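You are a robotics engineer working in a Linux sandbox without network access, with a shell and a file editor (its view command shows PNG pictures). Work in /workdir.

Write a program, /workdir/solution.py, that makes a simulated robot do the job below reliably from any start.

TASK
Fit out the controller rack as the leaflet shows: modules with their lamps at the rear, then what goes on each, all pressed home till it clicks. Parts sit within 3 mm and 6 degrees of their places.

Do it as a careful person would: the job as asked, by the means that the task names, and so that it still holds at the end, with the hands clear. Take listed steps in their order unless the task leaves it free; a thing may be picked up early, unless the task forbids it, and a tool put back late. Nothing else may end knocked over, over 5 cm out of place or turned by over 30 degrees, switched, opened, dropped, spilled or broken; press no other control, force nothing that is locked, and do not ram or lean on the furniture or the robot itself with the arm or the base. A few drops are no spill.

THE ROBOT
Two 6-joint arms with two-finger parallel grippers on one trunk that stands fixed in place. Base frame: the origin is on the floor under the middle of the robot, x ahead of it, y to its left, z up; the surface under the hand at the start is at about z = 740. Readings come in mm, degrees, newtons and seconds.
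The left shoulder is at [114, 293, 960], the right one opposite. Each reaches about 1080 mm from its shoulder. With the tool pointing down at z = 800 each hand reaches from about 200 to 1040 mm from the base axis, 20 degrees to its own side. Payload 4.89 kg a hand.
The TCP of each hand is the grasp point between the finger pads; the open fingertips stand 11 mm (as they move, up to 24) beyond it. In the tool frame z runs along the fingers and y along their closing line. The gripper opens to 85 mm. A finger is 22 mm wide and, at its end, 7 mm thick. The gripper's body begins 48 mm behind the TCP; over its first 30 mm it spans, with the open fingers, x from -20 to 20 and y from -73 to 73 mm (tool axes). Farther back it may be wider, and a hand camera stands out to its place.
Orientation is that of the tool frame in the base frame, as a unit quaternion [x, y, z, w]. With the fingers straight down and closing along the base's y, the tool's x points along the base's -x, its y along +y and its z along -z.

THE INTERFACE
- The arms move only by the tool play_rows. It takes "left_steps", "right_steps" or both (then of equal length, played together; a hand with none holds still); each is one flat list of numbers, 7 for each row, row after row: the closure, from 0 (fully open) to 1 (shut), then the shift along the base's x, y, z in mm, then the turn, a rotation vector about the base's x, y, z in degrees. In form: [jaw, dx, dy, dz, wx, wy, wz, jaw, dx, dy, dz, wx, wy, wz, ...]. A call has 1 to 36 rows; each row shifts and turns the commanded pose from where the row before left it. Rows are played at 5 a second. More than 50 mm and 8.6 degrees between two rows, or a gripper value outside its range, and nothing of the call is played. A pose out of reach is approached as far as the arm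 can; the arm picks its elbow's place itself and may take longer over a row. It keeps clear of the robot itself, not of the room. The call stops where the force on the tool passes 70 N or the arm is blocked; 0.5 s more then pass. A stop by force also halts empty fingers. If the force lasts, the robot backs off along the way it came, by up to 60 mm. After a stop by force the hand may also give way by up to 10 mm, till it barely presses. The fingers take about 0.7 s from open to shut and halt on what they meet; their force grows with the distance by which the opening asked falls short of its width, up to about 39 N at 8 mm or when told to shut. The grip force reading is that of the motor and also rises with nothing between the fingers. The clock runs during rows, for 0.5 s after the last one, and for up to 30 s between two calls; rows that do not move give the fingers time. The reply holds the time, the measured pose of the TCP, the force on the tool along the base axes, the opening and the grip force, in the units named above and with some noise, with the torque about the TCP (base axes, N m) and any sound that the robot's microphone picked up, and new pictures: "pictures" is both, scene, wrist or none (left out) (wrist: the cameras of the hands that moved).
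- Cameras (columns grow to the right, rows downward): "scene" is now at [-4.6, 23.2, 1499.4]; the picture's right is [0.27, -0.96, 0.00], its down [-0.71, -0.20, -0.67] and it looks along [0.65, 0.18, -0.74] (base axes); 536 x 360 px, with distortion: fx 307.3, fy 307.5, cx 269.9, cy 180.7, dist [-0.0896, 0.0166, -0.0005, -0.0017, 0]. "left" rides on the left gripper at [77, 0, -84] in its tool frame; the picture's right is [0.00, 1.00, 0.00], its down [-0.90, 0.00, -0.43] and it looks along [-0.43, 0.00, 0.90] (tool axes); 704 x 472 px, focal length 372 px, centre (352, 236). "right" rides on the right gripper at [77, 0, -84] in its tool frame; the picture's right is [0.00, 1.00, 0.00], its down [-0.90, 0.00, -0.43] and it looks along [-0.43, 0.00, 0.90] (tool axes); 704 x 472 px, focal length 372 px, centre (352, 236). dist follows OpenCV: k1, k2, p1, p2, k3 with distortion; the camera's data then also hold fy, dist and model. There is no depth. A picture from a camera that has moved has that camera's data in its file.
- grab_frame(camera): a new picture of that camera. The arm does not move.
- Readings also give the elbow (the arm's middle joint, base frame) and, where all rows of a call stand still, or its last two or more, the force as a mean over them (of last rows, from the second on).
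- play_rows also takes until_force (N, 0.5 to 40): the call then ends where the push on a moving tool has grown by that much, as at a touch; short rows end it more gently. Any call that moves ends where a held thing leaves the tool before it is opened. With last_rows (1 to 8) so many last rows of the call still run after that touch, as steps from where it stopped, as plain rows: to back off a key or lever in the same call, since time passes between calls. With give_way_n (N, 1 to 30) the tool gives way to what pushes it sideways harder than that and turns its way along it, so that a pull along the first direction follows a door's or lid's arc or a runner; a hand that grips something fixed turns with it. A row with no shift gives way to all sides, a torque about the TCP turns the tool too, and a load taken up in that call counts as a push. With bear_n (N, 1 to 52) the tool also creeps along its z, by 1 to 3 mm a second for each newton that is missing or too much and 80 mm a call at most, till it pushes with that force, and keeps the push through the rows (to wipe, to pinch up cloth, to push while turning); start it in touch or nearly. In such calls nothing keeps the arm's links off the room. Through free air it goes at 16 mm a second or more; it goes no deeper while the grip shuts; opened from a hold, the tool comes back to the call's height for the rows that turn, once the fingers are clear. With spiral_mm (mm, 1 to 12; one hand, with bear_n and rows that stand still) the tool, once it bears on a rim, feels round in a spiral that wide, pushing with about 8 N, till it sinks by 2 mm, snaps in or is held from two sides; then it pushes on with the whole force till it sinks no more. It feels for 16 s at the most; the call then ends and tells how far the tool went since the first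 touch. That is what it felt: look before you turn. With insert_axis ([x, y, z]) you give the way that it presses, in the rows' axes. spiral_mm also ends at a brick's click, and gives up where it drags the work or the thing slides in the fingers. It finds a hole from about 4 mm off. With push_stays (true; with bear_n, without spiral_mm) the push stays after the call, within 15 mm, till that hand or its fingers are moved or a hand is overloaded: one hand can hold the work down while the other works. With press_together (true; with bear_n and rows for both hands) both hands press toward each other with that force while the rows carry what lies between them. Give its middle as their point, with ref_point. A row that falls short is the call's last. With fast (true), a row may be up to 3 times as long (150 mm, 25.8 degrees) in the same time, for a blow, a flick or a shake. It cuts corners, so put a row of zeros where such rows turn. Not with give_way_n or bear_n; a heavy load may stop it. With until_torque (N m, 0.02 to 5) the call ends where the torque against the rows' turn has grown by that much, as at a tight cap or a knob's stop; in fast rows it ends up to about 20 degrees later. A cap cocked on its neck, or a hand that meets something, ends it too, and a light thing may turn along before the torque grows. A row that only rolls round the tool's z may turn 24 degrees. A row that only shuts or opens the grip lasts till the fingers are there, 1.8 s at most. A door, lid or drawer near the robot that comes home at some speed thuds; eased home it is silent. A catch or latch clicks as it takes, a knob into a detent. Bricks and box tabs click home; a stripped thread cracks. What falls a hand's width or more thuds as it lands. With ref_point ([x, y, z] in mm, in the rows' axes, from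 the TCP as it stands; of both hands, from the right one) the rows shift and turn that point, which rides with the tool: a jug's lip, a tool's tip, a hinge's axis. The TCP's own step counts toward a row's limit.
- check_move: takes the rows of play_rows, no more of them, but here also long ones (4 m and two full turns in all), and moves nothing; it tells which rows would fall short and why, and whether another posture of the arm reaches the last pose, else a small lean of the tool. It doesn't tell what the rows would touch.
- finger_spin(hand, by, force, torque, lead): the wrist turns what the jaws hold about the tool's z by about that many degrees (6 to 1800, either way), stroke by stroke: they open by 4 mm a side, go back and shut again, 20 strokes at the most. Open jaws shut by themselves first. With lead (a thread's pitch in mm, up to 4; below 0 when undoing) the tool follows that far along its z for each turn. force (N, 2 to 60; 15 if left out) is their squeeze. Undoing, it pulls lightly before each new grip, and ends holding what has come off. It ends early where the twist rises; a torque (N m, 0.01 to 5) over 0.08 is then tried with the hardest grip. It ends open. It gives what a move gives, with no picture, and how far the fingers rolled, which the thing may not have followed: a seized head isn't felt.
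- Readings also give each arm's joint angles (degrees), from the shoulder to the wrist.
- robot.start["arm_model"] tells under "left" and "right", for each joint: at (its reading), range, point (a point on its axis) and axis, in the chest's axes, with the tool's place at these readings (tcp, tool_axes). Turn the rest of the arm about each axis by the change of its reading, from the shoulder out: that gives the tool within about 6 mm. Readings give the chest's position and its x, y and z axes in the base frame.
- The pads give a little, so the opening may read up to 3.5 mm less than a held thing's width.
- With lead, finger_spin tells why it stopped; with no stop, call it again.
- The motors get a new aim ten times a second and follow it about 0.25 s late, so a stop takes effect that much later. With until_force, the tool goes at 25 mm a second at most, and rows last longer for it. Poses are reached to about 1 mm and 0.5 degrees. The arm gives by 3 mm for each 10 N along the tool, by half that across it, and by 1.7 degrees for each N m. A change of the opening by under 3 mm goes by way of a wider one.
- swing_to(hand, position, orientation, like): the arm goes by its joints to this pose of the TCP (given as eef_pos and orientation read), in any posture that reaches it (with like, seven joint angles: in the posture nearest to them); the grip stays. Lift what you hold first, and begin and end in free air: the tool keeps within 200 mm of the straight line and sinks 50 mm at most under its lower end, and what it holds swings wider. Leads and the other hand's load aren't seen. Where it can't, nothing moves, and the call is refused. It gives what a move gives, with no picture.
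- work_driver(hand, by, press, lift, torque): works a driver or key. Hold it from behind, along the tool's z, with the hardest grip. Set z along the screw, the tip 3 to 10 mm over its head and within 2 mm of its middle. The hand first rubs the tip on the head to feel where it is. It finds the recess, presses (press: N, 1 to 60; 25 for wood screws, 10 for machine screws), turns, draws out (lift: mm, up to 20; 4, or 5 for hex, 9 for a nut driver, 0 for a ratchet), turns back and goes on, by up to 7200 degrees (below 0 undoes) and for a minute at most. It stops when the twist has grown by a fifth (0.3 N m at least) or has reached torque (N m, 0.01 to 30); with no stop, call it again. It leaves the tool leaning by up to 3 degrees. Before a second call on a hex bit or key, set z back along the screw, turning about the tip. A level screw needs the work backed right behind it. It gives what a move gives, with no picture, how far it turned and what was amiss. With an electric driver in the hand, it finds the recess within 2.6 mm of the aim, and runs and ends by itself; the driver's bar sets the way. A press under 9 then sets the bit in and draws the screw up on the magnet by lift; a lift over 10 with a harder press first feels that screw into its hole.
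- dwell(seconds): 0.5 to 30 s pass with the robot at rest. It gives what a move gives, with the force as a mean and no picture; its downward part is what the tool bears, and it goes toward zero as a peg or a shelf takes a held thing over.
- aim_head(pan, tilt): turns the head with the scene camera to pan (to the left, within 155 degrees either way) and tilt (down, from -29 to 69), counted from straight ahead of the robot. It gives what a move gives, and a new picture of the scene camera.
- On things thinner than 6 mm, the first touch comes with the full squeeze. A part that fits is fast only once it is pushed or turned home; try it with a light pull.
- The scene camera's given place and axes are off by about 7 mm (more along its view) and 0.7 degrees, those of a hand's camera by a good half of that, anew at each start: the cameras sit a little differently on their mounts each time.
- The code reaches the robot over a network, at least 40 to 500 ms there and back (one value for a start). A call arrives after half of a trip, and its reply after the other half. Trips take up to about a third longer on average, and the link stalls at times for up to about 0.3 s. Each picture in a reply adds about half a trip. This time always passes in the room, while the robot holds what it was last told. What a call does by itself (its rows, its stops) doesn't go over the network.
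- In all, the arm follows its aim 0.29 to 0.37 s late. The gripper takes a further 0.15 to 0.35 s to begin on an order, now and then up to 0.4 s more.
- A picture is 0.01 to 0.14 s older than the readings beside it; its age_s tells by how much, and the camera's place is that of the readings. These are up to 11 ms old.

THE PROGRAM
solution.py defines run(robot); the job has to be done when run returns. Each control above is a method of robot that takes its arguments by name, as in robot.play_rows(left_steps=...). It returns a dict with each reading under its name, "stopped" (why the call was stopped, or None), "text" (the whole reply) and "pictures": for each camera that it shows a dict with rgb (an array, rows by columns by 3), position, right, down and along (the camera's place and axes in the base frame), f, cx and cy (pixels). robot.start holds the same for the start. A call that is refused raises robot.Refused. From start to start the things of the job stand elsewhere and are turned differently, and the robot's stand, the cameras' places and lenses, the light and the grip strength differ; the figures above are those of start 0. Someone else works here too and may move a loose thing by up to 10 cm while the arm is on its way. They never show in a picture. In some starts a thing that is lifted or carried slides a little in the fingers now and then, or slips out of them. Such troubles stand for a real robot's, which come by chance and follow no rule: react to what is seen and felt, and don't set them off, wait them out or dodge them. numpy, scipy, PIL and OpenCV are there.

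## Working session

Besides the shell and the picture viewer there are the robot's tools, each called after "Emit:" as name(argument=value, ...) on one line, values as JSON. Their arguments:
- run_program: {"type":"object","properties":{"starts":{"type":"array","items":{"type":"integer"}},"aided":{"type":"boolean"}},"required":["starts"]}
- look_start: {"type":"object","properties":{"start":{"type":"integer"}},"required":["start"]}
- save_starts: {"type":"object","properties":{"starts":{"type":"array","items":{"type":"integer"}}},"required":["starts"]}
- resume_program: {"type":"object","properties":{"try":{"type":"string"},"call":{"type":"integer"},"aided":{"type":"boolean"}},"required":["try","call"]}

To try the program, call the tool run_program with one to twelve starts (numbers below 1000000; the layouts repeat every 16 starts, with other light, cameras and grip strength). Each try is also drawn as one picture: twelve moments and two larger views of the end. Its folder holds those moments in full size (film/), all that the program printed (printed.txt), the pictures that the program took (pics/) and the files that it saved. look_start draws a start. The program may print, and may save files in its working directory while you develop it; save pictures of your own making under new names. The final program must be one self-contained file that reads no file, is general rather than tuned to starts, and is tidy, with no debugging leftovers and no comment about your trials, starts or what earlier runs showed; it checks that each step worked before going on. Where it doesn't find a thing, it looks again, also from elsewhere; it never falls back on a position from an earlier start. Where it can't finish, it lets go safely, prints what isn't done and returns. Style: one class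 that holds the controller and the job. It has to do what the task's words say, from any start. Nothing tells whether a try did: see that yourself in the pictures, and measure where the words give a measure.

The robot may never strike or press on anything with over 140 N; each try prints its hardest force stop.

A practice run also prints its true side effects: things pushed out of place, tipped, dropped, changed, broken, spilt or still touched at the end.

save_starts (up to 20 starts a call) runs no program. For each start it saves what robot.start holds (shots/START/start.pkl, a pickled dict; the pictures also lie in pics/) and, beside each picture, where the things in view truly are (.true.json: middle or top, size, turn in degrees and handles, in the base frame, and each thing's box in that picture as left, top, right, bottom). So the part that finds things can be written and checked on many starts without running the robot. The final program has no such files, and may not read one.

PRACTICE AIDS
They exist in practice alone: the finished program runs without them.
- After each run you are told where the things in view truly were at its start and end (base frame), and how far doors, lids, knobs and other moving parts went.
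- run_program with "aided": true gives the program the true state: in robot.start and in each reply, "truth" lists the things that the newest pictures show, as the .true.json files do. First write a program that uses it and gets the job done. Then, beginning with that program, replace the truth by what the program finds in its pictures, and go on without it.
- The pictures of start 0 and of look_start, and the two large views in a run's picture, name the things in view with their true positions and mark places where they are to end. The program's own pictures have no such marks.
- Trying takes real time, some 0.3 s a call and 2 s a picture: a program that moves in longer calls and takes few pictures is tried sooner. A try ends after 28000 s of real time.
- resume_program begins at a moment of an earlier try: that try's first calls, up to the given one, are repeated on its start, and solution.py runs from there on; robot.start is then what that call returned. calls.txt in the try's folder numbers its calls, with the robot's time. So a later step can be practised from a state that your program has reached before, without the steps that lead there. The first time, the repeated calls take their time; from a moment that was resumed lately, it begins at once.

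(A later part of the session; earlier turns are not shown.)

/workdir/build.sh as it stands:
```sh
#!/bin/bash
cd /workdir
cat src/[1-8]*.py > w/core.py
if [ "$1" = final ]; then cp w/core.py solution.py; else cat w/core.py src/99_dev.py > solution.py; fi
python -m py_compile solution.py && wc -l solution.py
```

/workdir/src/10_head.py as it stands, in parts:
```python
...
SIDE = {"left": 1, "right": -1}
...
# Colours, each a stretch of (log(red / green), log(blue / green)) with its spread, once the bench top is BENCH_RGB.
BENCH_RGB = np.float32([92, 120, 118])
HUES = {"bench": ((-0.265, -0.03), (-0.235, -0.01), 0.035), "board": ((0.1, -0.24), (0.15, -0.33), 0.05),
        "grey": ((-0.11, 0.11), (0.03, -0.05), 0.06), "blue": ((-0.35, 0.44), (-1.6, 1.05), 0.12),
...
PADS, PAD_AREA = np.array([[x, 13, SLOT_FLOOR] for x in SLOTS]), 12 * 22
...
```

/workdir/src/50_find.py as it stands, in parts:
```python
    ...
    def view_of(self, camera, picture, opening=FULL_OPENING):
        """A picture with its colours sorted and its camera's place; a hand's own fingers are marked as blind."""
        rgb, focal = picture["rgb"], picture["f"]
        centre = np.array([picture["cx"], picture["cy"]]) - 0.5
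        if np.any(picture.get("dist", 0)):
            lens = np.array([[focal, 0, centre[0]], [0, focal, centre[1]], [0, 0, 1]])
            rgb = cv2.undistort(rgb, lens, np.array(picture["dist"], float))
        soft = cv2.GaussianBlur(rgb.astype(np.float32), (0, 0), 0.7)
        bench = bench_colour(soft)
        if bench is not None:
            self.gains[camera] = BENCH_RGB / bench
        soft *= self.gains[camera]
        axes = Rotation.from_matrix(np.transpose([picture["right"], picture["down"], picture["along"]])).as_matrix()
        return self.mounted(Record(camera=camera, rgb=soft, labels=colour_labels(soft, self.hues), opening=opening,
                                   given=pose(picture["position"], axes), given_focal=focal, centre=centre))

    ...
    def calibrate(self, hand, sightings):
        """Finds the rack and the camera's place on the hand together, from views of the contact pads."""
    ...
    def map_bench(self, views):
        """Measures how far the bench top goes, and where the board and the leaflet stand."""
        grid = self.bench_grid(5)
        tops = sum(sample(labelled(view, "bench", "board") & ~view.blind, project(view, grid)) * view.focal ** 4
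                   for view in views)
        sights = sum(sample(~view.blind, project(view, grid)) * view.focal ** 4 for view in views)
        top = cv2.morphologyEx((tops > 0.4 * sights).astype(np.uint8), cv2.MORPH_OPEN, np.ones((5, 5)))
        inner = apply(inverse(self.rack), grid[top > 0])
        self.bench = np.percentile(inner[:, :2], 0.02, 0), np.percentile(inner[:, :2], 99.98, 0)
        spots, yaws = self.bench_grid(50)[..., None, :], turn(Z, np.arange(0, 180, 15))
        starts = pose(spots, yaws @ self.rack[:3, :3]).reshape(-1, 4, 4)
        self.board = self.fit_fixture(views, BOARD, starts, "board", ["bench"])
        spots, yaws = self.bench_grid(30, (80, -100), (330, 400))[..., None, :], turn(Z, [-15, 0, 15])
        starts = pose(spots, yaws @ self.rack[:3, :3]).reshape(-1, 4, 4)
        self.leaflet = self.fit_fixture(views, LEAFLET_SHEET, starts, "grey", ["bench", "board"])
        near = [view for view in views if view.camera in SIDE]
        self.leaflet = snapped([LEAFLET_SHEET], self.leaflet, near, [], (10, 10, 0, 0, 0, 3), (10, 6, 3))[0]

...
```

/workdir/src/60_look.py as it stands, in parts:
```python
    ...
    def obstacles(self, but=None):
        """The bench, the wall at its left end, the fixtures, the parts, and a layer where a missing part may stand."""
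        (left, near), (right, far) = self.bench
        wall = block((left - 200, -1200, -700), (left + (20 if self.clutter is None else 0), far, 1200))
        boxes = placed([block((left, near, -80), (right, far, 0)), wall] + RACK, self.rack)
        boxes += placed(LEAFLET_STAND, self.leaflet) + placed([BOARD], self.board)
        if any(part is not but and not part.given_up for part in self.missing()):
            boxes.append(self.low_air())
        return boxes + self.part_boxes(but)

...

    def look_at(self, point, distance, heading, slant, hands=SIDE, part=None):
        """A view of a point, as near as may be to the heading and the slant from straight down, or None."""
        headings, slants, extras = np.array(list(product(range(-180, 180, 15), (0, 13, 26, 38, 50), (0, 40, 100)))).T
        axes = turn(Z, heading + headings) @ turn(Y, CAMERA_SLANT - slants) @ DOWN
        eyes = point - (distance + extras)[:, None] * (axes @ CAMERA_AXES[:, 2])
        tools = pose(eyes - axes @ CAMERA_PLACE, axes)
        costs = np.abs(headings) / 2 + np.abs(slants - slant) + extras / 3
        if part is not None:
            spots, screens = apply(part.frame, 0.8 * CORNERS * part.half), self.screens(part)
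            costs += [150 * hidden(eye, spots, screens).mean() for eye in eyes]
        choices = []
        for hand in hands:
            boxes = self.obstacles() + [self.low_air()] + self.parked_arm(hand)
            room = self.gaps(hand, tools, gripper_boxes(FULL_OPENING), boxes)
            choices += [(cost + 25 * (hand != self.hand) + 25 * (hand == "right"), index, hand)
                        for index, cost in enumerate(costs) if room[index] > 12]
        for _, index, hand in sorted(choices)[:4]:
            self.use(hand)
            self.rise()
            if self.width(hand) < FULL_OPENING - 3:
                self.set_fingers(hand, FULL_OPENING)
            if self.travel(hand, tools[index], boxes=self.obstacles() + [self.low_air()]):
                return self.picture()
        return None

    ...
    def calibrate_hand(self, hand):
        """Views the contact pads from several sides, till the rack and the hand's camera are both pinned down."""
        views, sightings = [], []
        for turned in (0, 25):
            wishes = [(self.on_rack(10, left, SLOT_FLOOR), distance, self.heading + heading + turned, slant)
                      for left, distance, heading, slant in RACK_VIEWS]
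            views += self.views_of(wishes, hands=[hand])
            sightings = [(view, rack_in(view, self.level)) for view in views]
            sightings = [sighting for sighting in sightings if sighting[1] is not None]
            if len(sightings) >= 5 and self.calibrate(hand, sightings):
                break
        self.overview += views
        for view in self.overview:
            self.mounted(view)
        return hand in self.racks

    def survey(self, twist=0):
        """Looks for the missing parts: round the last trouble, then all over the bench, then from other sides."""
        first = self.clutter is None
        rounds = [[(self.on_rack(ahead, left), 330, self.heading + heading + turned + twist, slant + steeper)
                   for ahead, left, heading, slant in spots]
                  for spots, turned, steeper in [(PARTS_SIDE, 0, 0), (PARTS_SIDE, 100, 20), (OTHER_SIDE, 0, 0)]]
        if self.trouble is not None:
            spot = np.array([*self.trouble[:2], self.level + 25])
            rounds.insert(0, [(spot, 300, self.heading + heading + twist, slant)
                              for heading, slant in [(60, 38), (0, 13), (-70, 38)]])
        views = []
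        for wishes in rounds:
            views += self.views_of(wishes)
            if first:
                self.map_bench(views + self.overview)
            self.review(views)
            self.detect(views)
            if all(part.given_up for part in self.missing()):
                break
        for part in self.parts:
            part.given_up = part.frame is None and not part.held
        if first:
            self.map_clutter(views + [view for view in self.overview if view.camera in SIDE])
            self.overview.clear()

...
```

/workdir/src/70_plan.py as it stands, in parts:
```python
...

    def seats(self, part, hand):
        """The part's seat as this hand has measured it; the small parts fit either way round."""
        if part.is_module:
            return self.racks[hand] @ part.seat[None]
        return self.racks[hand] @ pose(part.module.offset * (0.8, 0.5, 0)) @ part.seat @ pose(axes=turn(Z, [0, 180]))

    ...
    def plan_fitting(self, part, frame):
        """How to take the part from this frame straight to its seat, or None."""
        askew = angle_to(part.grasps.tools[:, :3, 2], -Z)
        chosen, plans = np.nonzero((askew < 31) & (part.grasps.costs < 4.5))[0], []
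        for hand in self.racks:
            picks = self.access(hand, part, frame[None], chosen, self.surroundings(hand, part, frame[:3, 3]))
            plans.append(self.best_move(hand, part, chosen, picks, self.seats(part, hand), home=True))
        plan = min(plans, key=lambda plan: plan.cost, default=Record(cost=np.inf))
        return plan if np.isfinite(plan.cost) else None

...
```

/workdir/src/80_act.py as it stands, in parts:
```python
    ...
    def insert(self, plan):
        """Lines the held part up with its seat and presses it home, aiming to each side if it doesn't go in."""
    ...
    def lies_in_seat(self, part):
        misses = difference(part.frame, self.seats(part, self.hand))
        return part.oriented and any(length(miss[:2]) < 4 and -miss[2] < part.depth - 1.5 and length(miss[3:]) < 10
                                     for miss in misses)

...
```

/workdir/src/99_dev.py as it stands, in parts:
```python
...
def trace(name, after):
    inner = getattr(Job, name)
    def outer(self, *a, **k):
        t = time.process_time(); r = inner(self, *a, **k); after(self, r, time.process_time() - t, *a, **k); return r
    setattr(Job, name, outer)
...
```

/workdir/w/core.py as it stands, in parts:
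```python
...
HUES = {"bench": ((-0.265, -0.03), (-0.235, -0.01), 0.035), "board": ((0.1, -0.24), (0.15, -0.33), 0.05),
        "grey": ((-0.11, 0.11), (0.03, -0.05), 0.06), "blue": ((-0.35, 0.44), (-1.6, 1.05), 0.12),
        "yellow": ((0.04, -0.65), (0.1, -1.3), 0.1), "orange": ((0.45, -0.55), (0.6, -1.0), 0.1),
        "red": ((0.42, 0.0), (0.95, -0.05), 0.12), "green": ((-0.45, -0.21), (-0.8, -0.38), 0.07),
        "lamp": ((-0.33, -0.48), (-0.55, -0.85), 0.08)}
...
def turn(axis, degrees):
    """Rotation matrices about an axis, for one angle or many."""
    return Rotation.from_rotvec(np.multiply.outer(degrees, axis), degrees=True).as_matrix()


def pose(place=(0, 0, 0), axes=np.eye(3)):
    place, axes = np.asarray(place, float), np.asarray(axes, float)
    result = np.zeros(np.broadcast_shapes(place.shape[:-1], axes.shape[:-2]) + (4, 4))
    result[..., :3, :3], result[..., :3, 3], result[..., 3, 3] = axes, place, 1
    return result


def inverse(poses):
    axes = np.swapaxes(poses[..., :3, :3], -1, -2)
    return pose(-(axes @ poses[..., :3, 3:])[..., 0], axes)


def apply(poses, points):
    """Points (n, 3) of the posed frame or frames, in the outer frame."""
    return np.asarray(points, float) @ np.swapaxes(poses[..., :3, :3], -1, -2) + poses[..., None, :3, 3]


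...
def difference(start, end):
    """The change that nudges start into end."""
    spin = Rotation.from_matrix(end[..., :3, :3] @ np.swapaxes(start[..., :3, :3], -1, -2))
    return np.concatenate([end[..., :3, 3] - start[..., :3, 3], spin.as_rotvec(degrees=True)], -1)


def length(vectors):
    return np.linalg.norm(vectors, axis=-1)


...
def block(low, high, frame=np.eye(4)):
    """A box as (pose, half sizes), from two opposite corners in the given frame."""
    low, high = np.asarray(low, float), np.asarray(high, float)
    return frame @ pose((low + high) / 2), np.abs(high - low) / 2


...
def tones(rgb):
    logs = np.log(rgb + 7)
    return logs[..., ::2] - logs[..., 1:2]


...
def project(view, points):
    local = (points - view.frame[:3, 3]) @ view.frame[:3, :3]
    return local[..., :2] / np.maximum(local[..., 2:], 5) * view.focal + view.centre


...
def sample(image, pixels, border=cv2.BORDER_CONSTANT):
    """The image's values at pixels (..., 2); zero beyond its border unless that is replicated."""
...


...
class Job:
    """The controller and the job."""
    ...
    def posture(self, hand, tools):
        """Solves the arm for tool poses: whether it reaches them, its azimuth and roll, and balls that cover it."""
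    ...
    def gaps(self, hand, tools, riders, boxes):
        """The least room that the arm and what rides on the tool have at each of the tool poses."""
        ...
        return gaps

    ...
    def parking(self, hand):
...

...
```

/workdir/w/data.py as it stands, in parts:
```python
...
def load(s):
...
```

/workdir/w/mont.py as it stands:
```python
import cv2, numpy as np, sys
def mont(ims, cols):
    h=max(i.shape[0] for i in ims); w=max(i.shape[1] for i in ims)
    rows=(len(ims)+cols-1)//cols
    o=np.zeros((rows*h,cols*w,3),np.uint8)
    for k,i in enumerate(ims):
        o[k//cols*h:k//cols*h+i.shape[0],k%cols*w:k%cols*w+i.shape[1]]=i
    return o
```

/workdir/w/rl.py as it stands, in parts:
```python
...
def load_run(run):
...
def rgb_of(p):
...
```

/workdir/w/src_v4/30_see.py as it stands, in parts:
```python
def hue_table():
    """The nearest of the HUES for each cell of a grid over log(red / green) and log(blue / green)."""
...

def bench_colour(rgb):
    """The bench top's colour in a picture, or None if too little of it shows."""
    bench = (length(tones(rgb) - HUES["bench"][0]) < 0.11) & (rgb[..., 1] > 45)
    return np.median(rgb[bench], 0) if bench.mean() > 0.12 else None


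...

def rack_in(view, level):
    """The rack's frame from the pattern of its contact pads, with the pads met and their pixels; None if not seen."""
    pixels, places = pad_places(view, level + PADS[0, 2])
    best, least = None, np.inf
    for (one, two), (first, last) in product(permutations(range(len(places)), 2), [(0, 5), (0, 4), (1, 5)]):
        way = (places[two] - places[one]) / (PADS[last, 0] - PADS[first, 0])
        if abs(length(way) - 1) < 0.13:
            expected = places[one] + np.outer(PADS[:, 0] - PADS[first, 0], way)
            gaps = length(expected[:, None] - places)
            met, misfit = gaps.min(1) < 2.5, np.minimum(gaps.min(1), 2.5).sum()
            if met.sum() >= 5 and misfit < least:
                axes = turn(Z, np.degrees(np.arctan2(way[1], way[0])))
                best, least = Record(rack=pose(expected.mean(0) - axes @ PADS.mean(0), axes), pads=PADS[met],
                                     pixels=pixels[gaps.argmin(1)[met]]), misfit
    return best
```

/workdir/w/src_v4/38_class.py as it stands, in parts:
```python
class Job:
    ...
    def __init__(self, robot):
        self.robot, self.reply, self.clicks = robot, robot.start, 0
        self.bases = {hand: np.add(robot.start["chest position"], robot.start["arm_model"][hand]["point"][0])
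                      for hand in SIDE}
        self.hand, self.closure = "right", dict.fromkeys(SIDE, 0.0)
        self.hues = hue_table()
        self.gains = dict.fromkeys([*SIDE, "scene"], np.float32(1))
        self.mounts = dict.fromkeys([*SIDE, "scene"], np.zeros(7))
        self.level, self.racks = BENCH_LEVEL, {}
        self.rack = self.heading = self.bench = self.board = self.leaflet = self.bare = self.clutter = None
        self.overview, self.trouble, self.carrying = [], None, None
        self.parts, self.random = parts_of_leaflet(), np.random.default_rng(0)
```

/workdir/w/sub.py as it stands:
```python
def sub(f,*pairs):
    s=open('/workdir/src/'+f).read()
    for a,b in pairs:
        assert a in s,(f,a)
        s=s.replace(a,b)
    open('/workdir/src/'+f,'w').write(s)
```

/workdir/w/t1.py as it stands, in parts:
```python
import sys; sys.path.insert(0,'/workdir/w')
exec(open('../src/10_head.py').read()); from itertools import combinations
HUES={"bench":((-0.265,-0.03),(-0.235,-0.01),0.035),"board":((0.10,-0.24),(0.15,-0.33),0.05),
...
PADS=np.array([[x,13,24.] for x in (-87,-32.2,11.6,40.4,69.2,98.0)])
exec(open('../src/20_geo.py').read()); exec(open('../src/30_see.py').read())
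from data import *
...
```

View /workdir/w/ov.png

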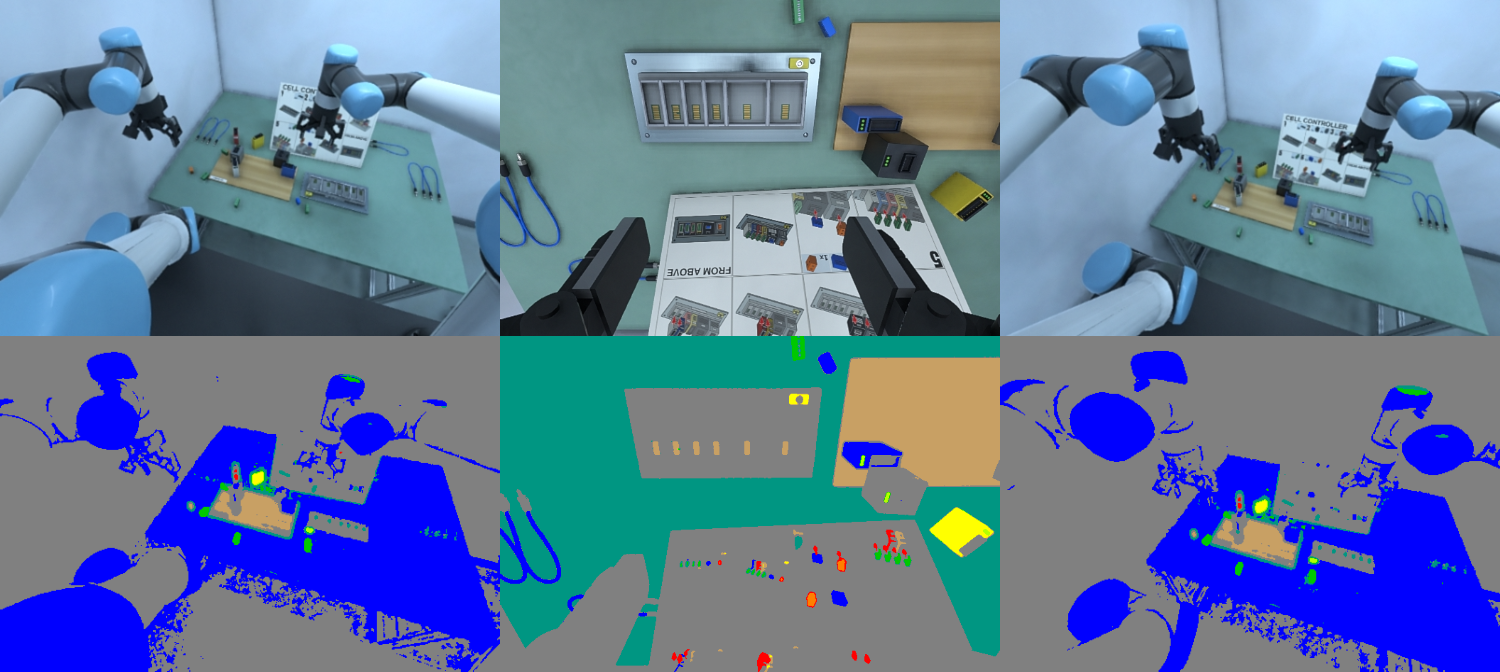

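View /workdir/w/pads.png

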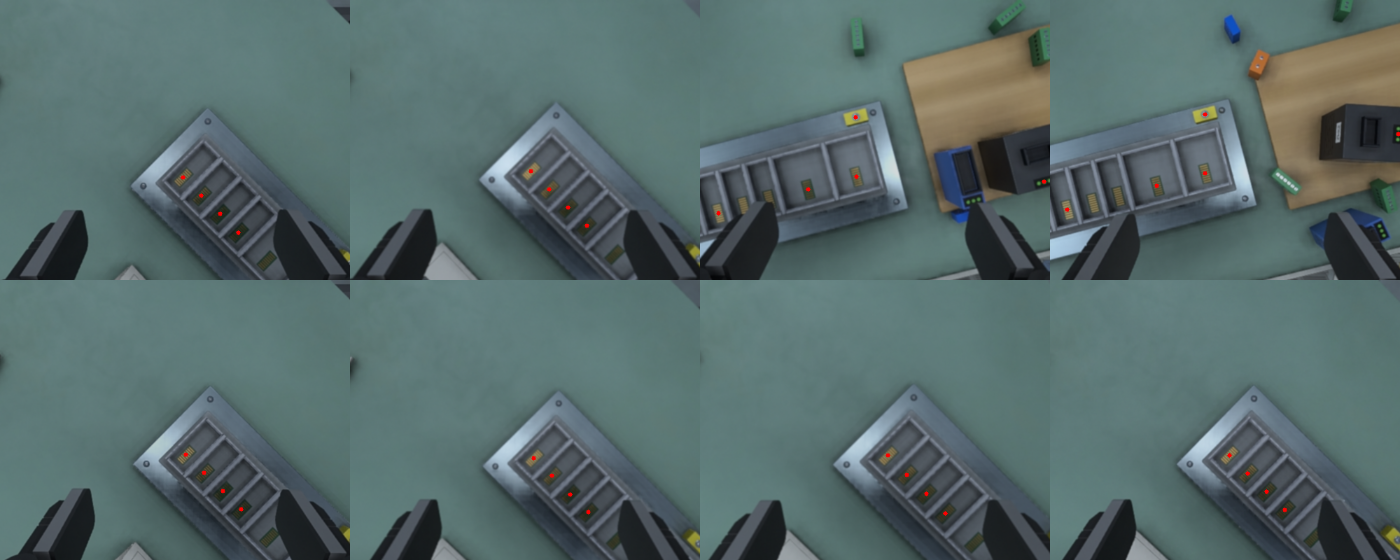

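```bash
cd /workdir/w && cat > t27.py <<'E'
from rl import *
import re
seen=set(); rows=[]
for d in sorted(glob.glob('/workdir/runs/01[3-8]_start*')):
    s=int(d.split('start')[-1])
    if s in seen or not os.path.exists(d+'/log.pkl'): continue
    m=re.search(r'calib right True \d+ \[([^\]]*)\]',open(d+'/trace.txt').read())
    if not m: continue
    seen.add(s); c=np.array(eval(m.group(1))); D=load_run(os.path.basename(d))
    P=c+np.array([[x,y,0] for x in range(-130,60,6) for y in range(-260,-150,6)])
    for cam in ('scene','left','right'):
        T=[]
        for p in [p for p in D['pics'][:30] if p['cam']==cam]:
            rgb=cv2.GaussianBlur(rgb_of(p).astype(np.float32),(0,0),.7)
            v=Record(frame=pose(p['position'],np.transpose([p['right'],p['down'],p['along']])),focal=p['f'],centre=np.array([p['cx'],p['cy']]))
            px=project(v,P); ok=((px>2)&(px<np.array(rgb.shape[1::-1])-3)).all(1)
            if cam!='scene': ok&=px[:,1]<280
            if ok.mean()>.3: col=np.median(sample(rgb,px[ok]),0); T.append([*tones(col),col[1]])
        if T: T=np.array(T); rows.append((s,cam,*np.median(T,0),*np.ptp(T,axis=0)))
pickle.dump(rows,open('/tmp/casts.pkl','wb'))
A=np.array([r[2:] for r in rows]); d=length(A[:,:2]-HUES['bench'][0])
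print(len(seen),len(rows),'mean',A.mean(0).round(3),'sd',A.std(0).round(3),'min',A.min(0).round(2),'max',A.max(0).round(2))
for i in np.argsort(-d)[:14]: print(rows[i][:2],A[i].round(2),d[i].round(3))
print(np.corrcoef(A[:,0],A[:,1])[0,1])
for cam in ('scene','left','right'):
    k=[r[1]==cam for r in rows]; print(cam,A[k].mean(0).round(3),A[k].std(0).round(3))
E
OMP_NUM_THREADS=1 timeout 570 python t27.py; ls ../shots | wc -l; ls ../shots/0 ../shots/0/pics
```

```text
43 128 mean [-2.61000e-01 -1.40000e-02  1.37792e+02  8.00000e-03  6.00000e-03
  1.11650e+01] sd [3.2000e-02 2.4000e-02 1.0751e+01 7.0000e-03 5.0000e-03 1.0427e+01] min [ -0.38  -0.13 107.31   0.     0.     0.  ] max [-1.4000e-01  5.0000e-02  1.6858e+02  3.0000e-02  2.0000e-02  3.9770e+01]
(38, 'right') [-1.400e-01 -1.300e-01  1.174e+02  1.000e-02  1.000e-02  5.610e+00] 0.164
(101, 'scene') [-3.8000e-01  5.0000e-02  1.5078e+02  0.0000e+00  0.0000e+00  0.0000e+00] 0.146
(29, 'right') [-3.3000e-01  4.0000e-02  1.3318e+02  1.0000e-02  1.0000e-02  9.5600e+00] 0.096
(103, 'left') [-3.4000e-01  2.0000e-02  1.2905e+02  1.0000e-02  1.0000e-02  1.0730e+01] 0.094
(103, 'right') [-1.8000e-01 -6.0000e-02  1.3774e+02  1.0000e-02  1.0000e-02  7.5000e+00] 0.088
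(21, 'right') [-1.8000e-01 -4.0000e-02  1.3954e+02  2.0000e-02  1.0000e-02  2.9360e+01] 0.082
(18, 'left') [-2.7000e-01  5.0000e-02  1.4552e+02  1.0000e-02  1.0000e-02  2.1380e+01] 0.079
(6, 'right') [-2.1000e-01 -7.0000e-02  1.3452e+02  1.0000e-02  1.0000e-02  4.7100e+00] 0.072
(102, 'right') [-2.0000e-01 -5.0000e-02  1.4835e+02  0.0000e+00  1.0000e-02  1.3980e+01] 0.066
(25, 'scene') [-3.1000e-01  1.0000e-02  1.6858e+02  0.0000e+00  0.0000e+00  0.0000e+00] 0.064
(17, 'right') [-3.000e-01  3.000e-02  1.494e+02  0.000e+00  1.000e-02  1.564e+01] 0.063
(18, 'right') [-2.9000e-01  3.0000e-02  1.4351e+02  1.0000e-02  1.0000e-02  1.0410e+01] 0.063
(98, 'scene') [-3.1000e-01  2.0000e-02  1.3895e+02  0.0000e+00  0.0000e+00  0.0000e+00] 0.062
(19, 'right') [-2.1000e-01 -2.0000e-02  1.4928e+02  1.0000e-02  1.0000e-02  1.6740e+01] 0.06
-0.786922800008015
scene [-2.74000e-01 -1.40000e-02  1.38861e+02  0.00000e+00  0.00000e+00
  0.00000e+00] [0.028 0.02  9.444 0.    0.    0.   ]
left [-2.61000e-01 -9.00000e-03  1.35604e+02  1.10000e-02  8.00000e-03
  1.64750e+01] [2.6000e-02 2.1000e-02 1.1677e+01 3.0000e-03 2.0000e-03 6.9680e+00]
right [-2.48000e-01 -1.90000e-02  1.38861e+02  1.20000e-02  9.00000e-03
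  1.71420e+01] [3.500e-02 3.000e-02 1.071e+01 5.000e-03 4.000e-03 9.396e+00]
16
../shots/0:
pics
start.pkl

../shots/0/pics:
000_left.json
000_left.png
000_left.true.json
000_right.json
000_right.png
000_right.true.json
000_scene.json
000_scene.png
000_scene.true.json
```

```bash
cd /workdir && rm -rf w/src_v5 && cp -r src w/src_v5 && python - <<'E'
import sys; sys.path.insert(0,'w')
from sub import sub
sub('30_see.py',
('''def bench_colour(rgb):
    """The bench top's colour in a picture, or None if too little of it shows."""
    bench = (length(tones(rgb) - HUES["bench"][0]) < 0.11) & (rgb[..., 1] > 45)
    return np.median(rgb[bench], 0) if bench.mean() > 0.12 else None
''','''def bench_colour(rgb, cast):
    """The bench top's colour in a picture that may be so much too warm or too cold; None if too little of it shows."""
    some = rgb[::3, ::3].reshape(-1, 3)
    shades, lit = tones(some) - tones(BENCH_RGB), some[:, 1] > 35
    warmth = max(np.arange(-cast, cast + 0.01, 0.02),
                 key=lambda warmth: (lit & (length(shades - warmth * WARMER) < 0.06)).sum() * (0.45 - abs(warmth)))
    bench = lit & (length(shades - warmth * WARMER) < 0.11)
    return np.median(some[bench], 0) if bench.mean() > 0.1 else None
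'''),
('''def rack_in(view, level):
    """The rack's frame from the pattern of its contact pads, with the pads met and their pixels; None if not seen."""
''','''def rack_in(view, level, rough=None):
    """The rack's frame from the pattern of its contact pads, with the pads met and their pixels; None if not seen.

    Five pads must show, or four if they agree with a rough frame.
    """
'''),
('''    for (one, two), (first, last) in product(permutations(range(len(places)), 2), [(0, 5), (0, 4), (1, 5)]):
''','''    for (one, two), (first, last) in product(permutations(range(len(places)), 2), [(0, 5), (0, 4), (1, 5), (2, 5)]):
'''),
('''            if met.sum() >= 5 and misfit < least:
                axes = turn(Z, np.degrees(np.arctan2(way[1], way[0])))
                best, least = Record(rack=pose(expected.mean(0) - axes @ PADS.mean(0), axes), pads=PADS[met],
                                     pixels=pixels[gaps.argmin(1)[met]]), misfit
''','''            axes = turn(Z, np.degrees(np.arctan2(way[1], way[0])))
            rack = pose(expected.mean(0) - axes @ PADS.mean(0), axes)
            agrees = rough is not None and length(difference(rough, rack)) < 24
            if met.sum() + agrees >= 5 and misfit < least:
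                best, least = Record(rack=rack, pads=PADS[met], pixels=pixels[gaps.argmin(1)[met]]), misfit
'''))
sub('10_head.py',
('''BENCH_RGB = np.float32([92, 120, 118])
''','''BENCH_RGB, WARMER = np.float32([92, 120, 118]), np.array([0.8, -0.6])
'''))
sub('38_class.py',
('''        self.hues = hue_table()
        self.gains = dict.fromkeys([*SIDE, "scene"], np.float32(1))
''','''        self.hues, self.gains = hue_table(), {}
'''),
('''self.bench = self.board = self.leaflet = self.bare = self.clutter = None''','''self.bench = self.wall = self.board = self.leaflet = self.bare = self.clutter = None'''))
sub('50_find.py',
('''        soft = cv2.GaussianBlur(rgb.astype(np.float32), (0, 0), 0.7)
        bench = bench_colour(soft)
        if bench is not None:
            self.gains[camera] = BENCH_RGB / bench
        soft *= self.gains[camera]
''','''        soft = cv2.GaussianBlur(rgb.astype(np.float32), (0, 0), 0.7) * self.gains.get(camera, 1)
        bench = bench_colour(soft, 0 if camera in self.gains else 0.3)
        if bench is not None:
            soft *= BENCH_RGB / bench
            self.gains[camera] = self.gains.get(camera, 1) * BENCH_RGB / bench
'''),
('''        """Measures how far the bench top goes, and where the board and the leaflet stand."""
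''','''        """Measures how far the bench top goes, and where the wall at its left end, the board and the leaflet stand."""
'''),
('''np.percentile(inner[:, :2], 99.98, 0)
''','''np.percentile(inner[:, :2], 99.98, 0)
        arm = self.posture("left", self.parking("left")[None])
        self.wall = min(self.bench[0][0], (apply(inverse(self.rack), arm.centres[0])[:, 0] - arm.radii).min() - 45)
'''))
sub('60_look.py',
('''        wall = block((left - 200, -1200, -700), (left + (20 if self.clutter is None else 0), far, 1200))
''','''        wall = block((self.wall - 200, -1200, -700), (self.wall + (20 if self.clutter is None else 0), far, 1200))
'''),
('''heading, slant, hands=SIDE, part=None):''','''heading, slant, hands=None, part=None):'''),
('''        for hand in hands:
''','''        for hand in hands or self.racks:
'''),
('''        for turned in (0, 25):
''','''        for turned, enough in [(0, 6), (25, 5)]:
'''),
('''            sightings = [(view, rack_in(view, self.level)) for view in views]
            sightings = [sighting for sighting in sightings if sighting[1] is not None]
            if len(sightings) >= 5 and''','''            sightings = [(view, seen) for view in views if (seen := rack_in(view, self.level, self.rack)) is not None]
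            if len(sightings) >= enough and'''),
('''        views, sightings = [], []
''','''        views = []
'''))
sub('70_plan.py',
('''    def seats(self, part, hand):
        """The part's seat as this hand has measured it; the small parts fit either way round."""
        if part.is_module:
            return self.racks[hand] @ part.seat[None]
        return self.racks[hand] @ pose(''','''    def seats(self, part, rack):
        """The part's seat, with the rack as one hand has measured it; the small parts fit either way round."""
        if part.is_module:
            return rack @ part.seat[None]
        return rack @ pose('''),
('''        for hand in self.racks:
            picks''','''        for hand, rack in self.racks.items():
            picks'''),
('self.seats(part, hand)','self.seats(part, rack)'))
sub('80_act.py',('self.seats(part, self.hand)','self.seats(part, self.rack)'))
E
./build.sh && awk 'length>120 {print FILENAME":"FNR": "$0}' src/[1-8]*.py
cat > w/t28.py <<'E'
"""white balance under added casts, on the start pictures"""
from rl import *
rows={(r[0],r[1]):np.array(r[2:4]) for r in pickle.load(open('/tmp/casts.pkl','rb'))}
res={}
for d in sorted(glob.glob('/workdir/runs/01[3-8]_start*')):
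    s=int(d.split('start')[-1])
    for cam in ('scene','left','right'):
        if (s,cam) not in rows: continue
        true=rows.pop((s,cam)); rgb=cv2.GaussianBlur(cv2.imread(f'{d}/pics/000_{cam}.png')[...,::-1].astype(np.float32),(0,0),.7)
        own=(true-tones(BENCH_RGB))@WARMER
        for w in (None,-.28,-.2,-.1,.1,.2,.28):
            g=np.ones(3) if w is None else np.exp(np.insert((w-own)*WARMER,1,0))
            b=bench_colour(((rgb+7)*g-7).clip(0,255).astype(np.float32),.3)
            e=None if b is None else length(tones((b+7)/g-7)-true)
            res.setdefault((cam,w),[]).append((s,e))
for k,v in res.items(): print(k,'none',[s for s,e in v if e is None],'bad',[(s,round(float(e),2)) for s,e in v if e is not None and e>.05])
E
cd w; OMP_NUM_THREADS=1 timeout 570 python t28.py
```

```text
1776 solution.py
('scene', None) none [] bad []
('scene', -0.28) none [] bad []
('scene', -0.2) none [] bad []
('scene', -0.1) none [] bad []
('scene', 0.1) none [] bad []
('scene', 0.2) none [] bad []
('scene', 0.28) none [] bad []
('left', None) none [] bad []
('left', -0.28) none [] bad []
('left', -0.2) none [] bad []
('left', -0.1) none [] bad []
('left', 0.1) none [] bad []
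('left', 0.2) none [] bad []
('left', 0.28) none [] bad []
('right', None) none [] bad []
('right', -0.28) none [] bad []
('right', -0.2) none [] bad []
('right', -0.1) none [] bad []
('right', 0.1) none [] bad []
('right', 0.2) none [] bad []
('right', 0.28) none [] bad []
```

```bash
cd /workdir && python - <<'E'
import sys; sys.path.insert(0,'w')
from sub import sub
sub('50_find.py',
('''            soft *= BENCH_RGB / bench
            self.gains[camera] = self.gains.get(camera, 1) * BENCH_RGB / bench
''','''            soft *= BENCH_RGB / bench
            self.gains.setdefault(camera, BENCH_RGB / bench)
'''))
E
./build.sh; cat > w/t29.py <<'E'
"""calibration and first bench map with the current code, on recorded pictures"""
from rl import *
import re
dirs=sorted(glob.glob('/workdir/runs/01[3-8]_start*')); k,n=map(int,sys.argv[1:3])
for d in dirs[k::n]:
    if not os.path.exists(d+'/log.pkl'): continue
    tr=open(d+'/trace.txt').read(); D=load_run(os.path.basename(d)); j=Job(Record(start=D['start']))
    st=[j.view_of(c,p) for c,p in D['start']['pictures'].items()]
    V=[j.view_of(p['cam'],dict(p,rgb=rgb_of(p))) for p in D['pics'][:14]]
    if V[1].camera!='scene': print(d[-11:],'skip'); continue
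    j.rack=rack_in(V[0],740).rack; j.map_bench(V[:2]+[v for v in st if v.camera=='scene']); out=[]
    for h,vs in (('right',V[2:8]),('left',V[8:14])):
        if any(v.camera!=h for v in vs): continue
        sg=[(v,s) for v in vs if (s:=rack_in(v,j.level,j.rack)) is not None]; ok=j.calibrate(h,sg)
        e=j.rack[:3,3]-[round((j.rack[0,3]+5)/50)*50-5,round((j.rack[1,3]-15)/50)*50+15,740]
        old=re.search(r'calib %s \w+ (\d+) \[[^\]]*\] (\S+)'%h,tr)
        out+=[h[0],int(ok),len(sg),*e.round(1),round(np.degrees(np.arctan2(j.rack[1,0],j.rack[0,0]))+90,2),'old',old and old.group(1),old and round(float(old.group(2))+90,2)]
    print(d.split('/')[-1],*out,'bench',*np.concatenate(j.bench).round().astype(int),'wall',round(j.wall),flush=True)
E
cd w; OMP_NUM_THREADS=1 timeout 570 python t29.py 0 2 > a.out 2>&1 & cd /workdir/w; OMP_NUM_THREADS=1 timeout 570 python t29.py 1 2 > b.out 2>&1; wait; sort a.out b.out | cut -c1-150
```

```text
1776 solution.py
013_start10 r 1 6 -0.5 -0.2 -1.8 0.03 old 6 0.03 l 1 6 -1.0 0.0 -0.3 0.05 old 6 0.05 bench -715 -265 485 515 wall -715
013_start11 r 1 6 -0.2 0.3 -0.7 0.01 old 6 0.01 l 1 6 -0.6 0.7 -0.5 0.04 old 5 0.17 bench -710 -285 475 515 wall -710
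013_start15 r 1 6 -0.5 0.1 -1.3 -0.06 old 6 -0.06 l 1 6 -0.5 0.3 0.2 0.01 old 6 0.01 bench -715 -301 480 515 wall -715
013_start4 r 1 6 0.2 -0.4 -1.0 0.03 old 6 0.03 l 1 6 -0.3 -0.6 -0.3 0.09 old 5 0.14 bench -720 -315 475 510 wall -720
013_start5 r 1 6 0.0 -0.1 -0.7 -0.07 old 6 -0.07 l 1 6 0.0 0.4 -0.8 0.02 old 6 0.02 bench -715 -275 480 515 wall -715
013_start6 r 1 6 -0.1 0.4 -1.1 -0.06 old 5 -0.19 l 1 6 -0.6 0.1 -0.1 -0.06 old 6 -0.07 bench -715 -300 490 515 wall -715
013_start7 r 1 6 0.0 0.2 -1.0 -0.06 old 6 -0.06 l 1 6 0.2 0.4 -0.1 0.05 old 6 0.05 bench -710 -285 500 515 wall -710
013_start8 r 1 6 -0.1 -0.5 -1.1 0.06 old 6 0.06 l 1 6 -0.4 -0.8 0.1 0.09 old 5 0.34 bench -725 -260 475 515 wall -725
013_start9 r 1 6 0.2 0.6 -0.7 0.07 old 6 0.07 l 1 6 0.4 0.8 -0.3 0.0 old 6 0.0 bench -725 -330 485 515 wall -725
014_start16 r 1 6 -0.2 0.4 -1.0 -0.06 old 6 -0.06 l 1 6 0.1 0.8 0.2 0.0 old 5 0.03 bench -730 -260 470 515 wall -730
014_start17 r 1 6 -0.4 -0.0 -0.9 -0.02 old 6 -0.02 l 1 6 -0.5 0.4 -0.3 0.06 old 6 0.06 bench -735 -330 480 515 wall -735
014_start18 r 1 6 -0.4 0.2 -0.9 0.1 old 5 -0.18 l 1 6 -0.1 0.6 0.1 -0.08 old 6 -0.08 bench -690 -305 495 515 wall -690
014_start19 r 1 6 -0.5 -0.4 -0.9 0.05 old 6 0.05 l 1 6 -1.0 -0.4 -0.6 0.07 old 6 0.07 bench -725 -290 480 515 wall -725
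014_start23 r 1 6 -0.4 0.3 -1.1 0.03 old 6 0.03 l 1 6 0.0 0.6 -0.0 0.05 old 6 0.05 bench -730 -271 460 515 wall -730
014_start25 r 1 6 0.3 -0.2 -1.1 0.01 old 6 0.01 l 1 6 0.7 -0.3 -0.5 0.08 old 6 0.08 bench -705 -280 485 515 wall -705
014_start28 r 1 6 0.1 0.2 -0.9 0.03 old 6 0.03 l 1 6 0.2 -0.2 -0.2 0.04 old 6 0.04 bench -720 -270 480 515 wall -720
014_start29 r 1 6 0.4 0.3 -0.8 0.12 old 6 0.12 l 1 6 0.6 0.4 -0.6 -0.01 old 6 -0.01 bench -695 -270 495 515 wall -695
014_start30 r 1 6 -0.4 -0.4 -0.8 0.13 old 6 0.13 l 1 6 -0.8 -0.1 0.4 0.02 old 5 0.31 bench -705 -290 495 515 wall -705
016_start20 r 1 6 -0.5 -0.2 -1.5 0.05 old 6 0.05 l 1 6 -0.8 -0.1 0.3 0.03 old 5 0.26 bench -715 -305 490 515 wall -715
016_start21 r 1 6 -0.9 -0.5 -0.9 0.12 old 6 0.12 l 1 6 -0.8 -0.0 0.1 0.1 old 6 0.1 bench -705 -270 480 515 wall -705
016_start24 r 1 6 -0.1 -0.2 -1.2 0.08 old 6 0.08 l 1 6 0.0 0.0 0.4 0.03 old 5 0.21 bench -705 -275 480 515 wall -705
016_start27 r 1 6 0.4 0.2 -1.1 -0.02 old 6 -0.02 l 1 6 0.7 -0.0 -0.3 0.09 old 5 0.36 bench -720 -275 480 515 wall -720
016_start32 r 1 6 0.1 0.3 -0.5 -0.05 old 6 -0.05 l 1 6 0.3 0.0 0.0 0.05 old 5 0.13 bench -720 -260 495 515 wall -720
```

```bash
cd /workdir/w && sed -i "s#dirs=sorted(glob.glob('/workdir/runs/01\[3-8\]_start\*'))#dirs=[f'/workdir/runs/{r}' for r in sys.argv[3:]]#" t29.py && (OMP_NUM_THREADS=1 timeout 570 python -m cProfile -s cumtime t29.py 0 1 018_start100 018_start101 017_start38 > a.out 2>&1 & OMP_NUM_THREADS=1 timeout 570 python t29.py 0 1 018_start96 018_start98 018_start102 018_start103 > b.out 2>&1; wait; head -22 a.out | cut -c1-150; cat b.out)
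```

```text
018_start100 r 1 6 0.1 -0.0 -0.9 -0.14 old 6 -0.14 l 1 6 0.5 0.1 -0.3 0.1 old 5 0.53 bench -720 -315 495 515 wall -720
018_start101 r 1 6 -0.1 0.2 -1.1 0.03 old 6 0.03 bench -710 -275 490 515 wall -710
017_start38 r 1 6 0.1 -0.8 -0.5 -0.0 old 6 0.0 l 1 6 -0.2 -1.2 -0.5 0.07 old 6 0.07 bench -741 -270 450 515 wall -741
         16694895 function calls (16676955 primitive calls) in 180.986 seconds

   Ordered by: cumulative time

   ncalls  tottime  percall  cumtime  percall filename:lineno(function)
    529/1    0.035    0.000  180.990  180.990 {built-in method builtins.exec}
        1    0.024    0.024  180.989  180.989 t29.py:1(<module>)
        3    0.008    0.003  159.014   53.005 core.py:624(__init__)
        3    0.004    0.001  157.888   52.629 core.py:414(parts_of_leaflet)
       36    0.360    0.010  157.884    4.386 core.py:380(make_part)
       36   71.550    1.987  157.498    4.375 core.py:423(grasps_of)
  1364471   27.743    0.000   27.743    0.000 {method 'reduce' of 'numpy.ufunc' objects}
   646629    3.325    0.000   23.220    0.000 core.py:109(length)
   319397    1.073    0.000   21.221    0.000 {method 'mean' of 'numpy.ndarray' objects}
   320045    7.858    0.000   20.208    0.000 _methods.py:117(_mean)
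   647454   11.489    0.000   19.657    0.000 _linalg.py:2623(norm)
   384327    2.006    0.000   17.517    0.000 {method 'all' of 'numpy.ndarray' objects}
   324059    7.261    0.000   17.080    0.000 core.py:79(pose)
   386245    0.764    0.000   15.541    0.000 _methods.py:66(_all)
018_start96 r 1 6 0.8 0.2 -1.0 0.01 old 6 0.01 l 1 6 0.9 0.1 0.3 0.03 old 5 0.3 bench -725 -270 489 515 wall -725
018_start98 r 1 6 0.4 -0.2 -0.4 0.05 old 5 -0.28 l 1 6 0.7 -0.3 0.5 0.04 old 6 0.04 bench -725 -260 475 515 wall -725
018_start102 r 1 6 -0.1 0.1 -0.9 0.03 old 5 -0.18 l 1 6 0.1 0.2 0.0 -0.02 old 6 -0.02 bench -705 -305 495 515 wall -705
018_start103 r 1 6 -0.0 -0.4 -0.7 -0.0 old 6 0.0 l 1 6 -0.4 -0.6 0.4 -0.09 old 6 -0.09 bench -715 -275 475 515 wall -715
```

Emit:
save_starts(starts=[200,201,202,203,204,205,206,207,208,209,210,211,212,213,214,215,216,217,218,219])

```text
shots/200: start.pkl, pics/000_scene.true.json, pics/000_right.true.json, pics/000_left.true.json
shots/201: start.pkl, pics/000_scene.true.json, pics/000_right.true.json, pics/000_left.true.json
shots/202: start.pkl, pics/000_scene.true.json, pics/000_right.true.json, pics/000_left.true.json
shots/203: start.pkl, pics/000_scene.true.json, pics/000_right.true.json, pics/000_left.true.json
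shots/204: start.pkl, pics/000_scene.true.json, pics/000_right.true.json, pics/000_left.true.json
shots/205: start.pkl, pics/000_scene.true.json, pics/000_right.true.json, pics/000_left.true.json
shots/206: start.pkl, pics/000_scene.true.json, pics/000_right.true.json, pics/000_left.true.json
shots/207: start.pkl, pics/000_scene.true.json, pics/000_right.true.json, pics/000_left.true.json
shots/208: start.pkl, pics/000_scene.true.json, pics/000_right.true.json, pics/000_left.true.json
shots/209: start.pkl, pics/000_scene.true.json, pics/000_right.true.json, pics/000_left.true.json
shots/210: start.pkl, pics/000_scene.true.json, pics/000_right.true.json, pics/000_left.true.json
shots/211: start.pkl, pics/000_scene.true.json, pics/000_right.true.json, pics/000_left.true.json
shots/212: start.pkl, pics/000_scene.true.json, pics/000_right.true.json, pics/000_left.true.json
shots/213: start.pkl, pics/000_scene.true.json, pics/000_right.true.json, pics/000_left.true.json
shots/214: start.pkl, pics/000_scene.true.json, pics/000_right.true.json, pics/000_left.true.json
shots/215: start.pkl, pics/000_scene.true.json, pics/000_right.true.json, pics/000_left.true.json
shots/216: start.pkl, pics/000_scene.true.json, pics/000_right.true.json, pics/000_left.true.json
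shots/217: start.pkl, pics/000_scene.true.json, pics/000_right.true.json, pics/000_left.true.json
shots/218: start.pkl, pics/000_scene.true.json, pics/000_right.true.json, pics/000_left.true.json
shots/219: start.pkl, pics/000_scene.true.json, pics/000_right.true.json, pics/000_left.true.json
```

Emit:
save_starts(starts=[220,221,222,223,224,225,226,227,228,229,230,231,232,233,234,235,236,237,238,239])

```text
shots/220: start.pkl, pics/000_scene.true.json, pics/000_right.true.json, pics/000_left.true.json
shots/221: start.pkl, pics/000_scene.true.json, pics/000_right.true.json, pics/000_left.true.json
shots/222: start.pkl, pics/000_scene.true.json, pics/000_right.true.json, pics/000_left.true.json
shots/223: start.pkl, pics/000_scene.true.json, pics/000_right.true.json, pics/000_left.true.json
shots/224: start.pkl, pics/000_scene.true.json, pics/000_right.true.json, pics/000_left.true.json
shots/225: start.pkl, pics/000_scene.true.json, pics/000_right.true.json, pics/000_left.true.json
shots/226: start.pkl, pics/000_scene.true.json, pics/000_right.true.json, pics/000_left.true.json
shots/227: start.pkl, pics/000_scene.true.json, pics/000_right.true.json, pics/000_left.true.json
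shots/228: start.pkl, pics/000_scene.true.json, pics/000_right.true.json, pics/000_left.true.json
shots/229: start.pkl, pics/000_scene.true.json, pics/000_right.true.json, pics/000_left.true.json
shots/230: start.pkl, pics/000_scene.true.json, pics/000_right.true.json, pics/000_left.true.json
shots/231: start.pkl, pics/000_scene.true.json, pics/000_right.true.json, pics/000_left.true.json
shots/232: start.pkl, pics/000_scene.true.json, pics/000_right.true.json, pics/000_left.true.json
shots/233: start.pkl, pics/000_scene.true.json, pics/000_right.true.json, pics/000_left.true.json
shots/234: start.pkl, pics/000_scene.true.json, pics/000_right.true.json, pics/000_left.true.json
shots/235: start.pkl, pics/000_scene.true.json, pics/000_right.true.json, pics/000_left.true.json
shots/236: start.pkl, pics/000_scene.true.json, pics/000_right.true.json, pics/000_left.true.json
shots/237: start.pkl, pics/000_scene.true.json, pics/000_right.true.json, pics/000_left.true.json
shots/238: start.pkl, pics/000_scene.true.json, pics/000_right.true.json, pics/000_left.true.json
shots/239: start.pkl, pics/000_scene.true.json, pics/000_right.true.json, pics/000_left.true.json
```

Emit:
save_starts(starts=[240,241,242,243,244,245,246,247,248,249,250,251,252,253,254,255,256,257,258,259])

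```text
shots/240: start.pkl, pics/000_scene.true.json, pics/000_right.true.json, pics/000_left.true.json
shots/241: start.pkl, pics/000_scene.true.json, pics/000_right.true.json, pics/000_left.true.json
shots/242: start.pkl, pics/000_scene.true.json, pics/000_right.true.json, pics/000_left.true.json
shots/243: start.pkl, pics/000_scene.true.json, pics/000_right.true.json, pics/000_left.true.json
shots/244: start.pkl, pics/000_scene.true.json, pics/000_right.true.json, pics/000_left.true.json
shots/245: start.pkl, pics/000_scene.true.json, pics/000_right.true.json, pics/000_left.true.json
shots/246: start.pkl, pics/000_scene.true.json, pics/000_right.true.json, pics/000_left.true.json
shots/247: start.pkl, pics/000_scene.true.json, pics/000_right.true.json, pics/000_left.true.json
shots/248: start.pkl, pics/000_scene.true.json, pics/000_right.true.json, pics/000_left.true.json
shots/249: start.pkl, pics/000_scene.true.json, pics/000_right.true.json, pics/000_left.true.json
shots/250: start.pkl, pics/000_scene.true.json, pics/000_right.true.json, pics/000_left.true.json
shots/251: start.pkl, pics/000_scene.true.json, pics/000_right.true.json, pics/000_left.true.json
shots/252: start.pkl, pics/000_scene.true.json, pics/000_right.true.json, pics/000_left.true.json
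shots/253: start.pkl, pics/000_scene.true.json, pics/000_right.true.json, pics/000_left.true.json
shots/254: start.pkl, pics/000_scene.true.json, pics/000_right.true.json, pics/000_left.true.json
shots/255: start.pkl, pics/000_scene.true.json, pics/000_right.true.json, pics/000_left.true.json
shots/256: start.pkl, pics/000_scene.true.json, pics/000_right.true.json, pics/000_left.true.json
shots/257: start.pkl, pics/000_scene.true.json, pics/000_right.true.json, pics/000_left.true.json
shots/258: start.pkl, pics/000_scene.true.json, pics/000_right.true.json, pics/000_left.true.json
shots/259: start.pkl, pics/000_scene.true.json, pics/000_right.true.json, pics/000_left.true.json
```

Emit:
save_starts(starts=[260,261,262,263,264,265,266,267,268,269,270,271,272,273,274,275,276,277,278,279])

```text
shots/260: start.pkl, pics/000_scene.true.json, pics/000_right.true.json, pics/000_left.true.json
shots/261: start.pkl, pics/000_scene.true.json, pics/000_right.true.json, pics/000_left.true.json
shots/262: start.pkl, pics/000_scene.true.json, pics/000_right.true.json, pics/000_left.true.json
shots/263: start.pkl, pics/000_scene.true.json, pics/000_right.true.json, pics/000_left.true.json
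shots/264: start.pkl, pics/000_scene.true.json, pics/000_right.true.json, pics/000_left.true.json
shots/265: start.pkl, pics/000_scene.true.json, pics/000_right.true.json, pics/000_left.true.json
shots/266: start.pkl, pics/000_scene.true.json, pics/000_right.true.json, pics/000_left.true.json
shots/267: start.pkl, pics/000_scene.true.json, pics/000_right.true.json, pics/000_left.true.json
shots/268: start.pkl, pics/000_scene.true.json, pics/000_right.true.json, pics/000_left.true.json
shots/269: start.pkl, pics/000_scene.true.json, pics/000_right.true.json, pics/000_left.true.json
shots/270: start.pkl, pics/000_scene.true.json, pics/000_right.true.json, pics/000_left.true.json
shots/271: start.pkl, pics/000_scene.true.json, pics/000_right.true.json, pics/000_left.true.json
shots/272: start.pkl, pics/000_scene.true.json, pics/000_right.true.json, pics/000_left.true.json
shots/273: start.pkl, pics/000_scene.true.json, pics/000_right.true.json, pics/000_left.true.json
shots/274: start.pkl, pics/000_scene.true.json, pics/000_right.true.json, pics/000_left.true.json
shots/275: start.pkl, pics/000_scene.true.json, pics/000_right.true.json, pics/000_left.true.json
shots/276: start.pkl, pics/000_scene.true.json, pics/000_right.true.json, pics/000_left.true.json
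shots/277: start.pkl, pics/000_scene.true.json, pics/000_right.true.json, pics/000_left.true.json
shots/278: start.pkl, pics/000_scene.true.json, pics/000_right.true.json, pics/000_left.true.json
shots/279: start.pkl, pics/000_scene.true.json, pics/000_right.true.json, pics/000_left.true.json
```

Emit:
save_starts(starts=[280,281,282,283,284,285,286,287,288,289,290,291,292,293,294,295,296,297,298,299])

```text
shots/280: start.pkl, pics/000_scene.true.json, pics/000_right.true.json, pics/000_left.true.json
shots/281: start.pkl, pics/000_scene.true.json, pics/000_right.true.json, pics/000_left.true.json
shots/282: start.pkl, pics/000_scene.true.json, pics/000_right.true.json, pics/000_left.true.json
shots/283: start.pkl, pics/000_scene.true.json, pics/000_right.true.json, pics/000_left.true.json
shots/284: start.pkl, pics/000_scene.true.json, pics/000_right.true.json, pics/000_left.true.json
shots/285: start.pkl, pics/000_scene.true.json, pics/000_right.true.json, pics/000_left.true.json
shots/286: start.pkl, pics/000_scene.true.json, pics/000_right.true.json, pics/000_left.true.json
shots/287: start.pkl, pics/000_scene.true.json, pics/000_right.true.json, pics/000_left.true.json
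shots/288: start.pkl, pics/000_scene.true.json, pics/000_right.true.json, pics/000_left.true.json
shots/289: start.pkl, pics/000_scene.true.json, pics/000_right.true.json, pics/000_left.true.json
shots/290: start.pkl, pics/000_scene.true.json, pics/000_right.true.json, pics/000_left.true.json
shots/291: start.pkl, pics/000_scene.true.json, pics/000_right.true.json, pics/000_left.true.json
shots/292: start.pkl, pics/000_scene.true.json, pics/000_right.true.json, pics/000_left.true.json
shots/293: start.pkl, pics/000_scene.true.json, pics/000_right.true.json, pics/000_left.true.json
shots/294: start.pkl, pics/000_scene.true.json, pics/000_right.true.json, pics/000_left.true.json
shots/295: start.pkl, pics/000_scene.true.json, pics/000_right.true.json, pics/000_left.true.json
shots/296: start.pkl, pics/000_scene.true.json, pics/000_right.true.json, pics/000_left.true.json
shots/297: start.pkl, pics/000_scene.true.json, pics/000_right.true.json, pics/000_left.true.json
shots/298: start.pkl, pics/000_scene.true.json, pics/000_right.true.json, pics/000_left.true.json
shots/299: start.pkl, pics/000_scene.true.json, pics/000_right.true.json, pics/000_left.true.json
```

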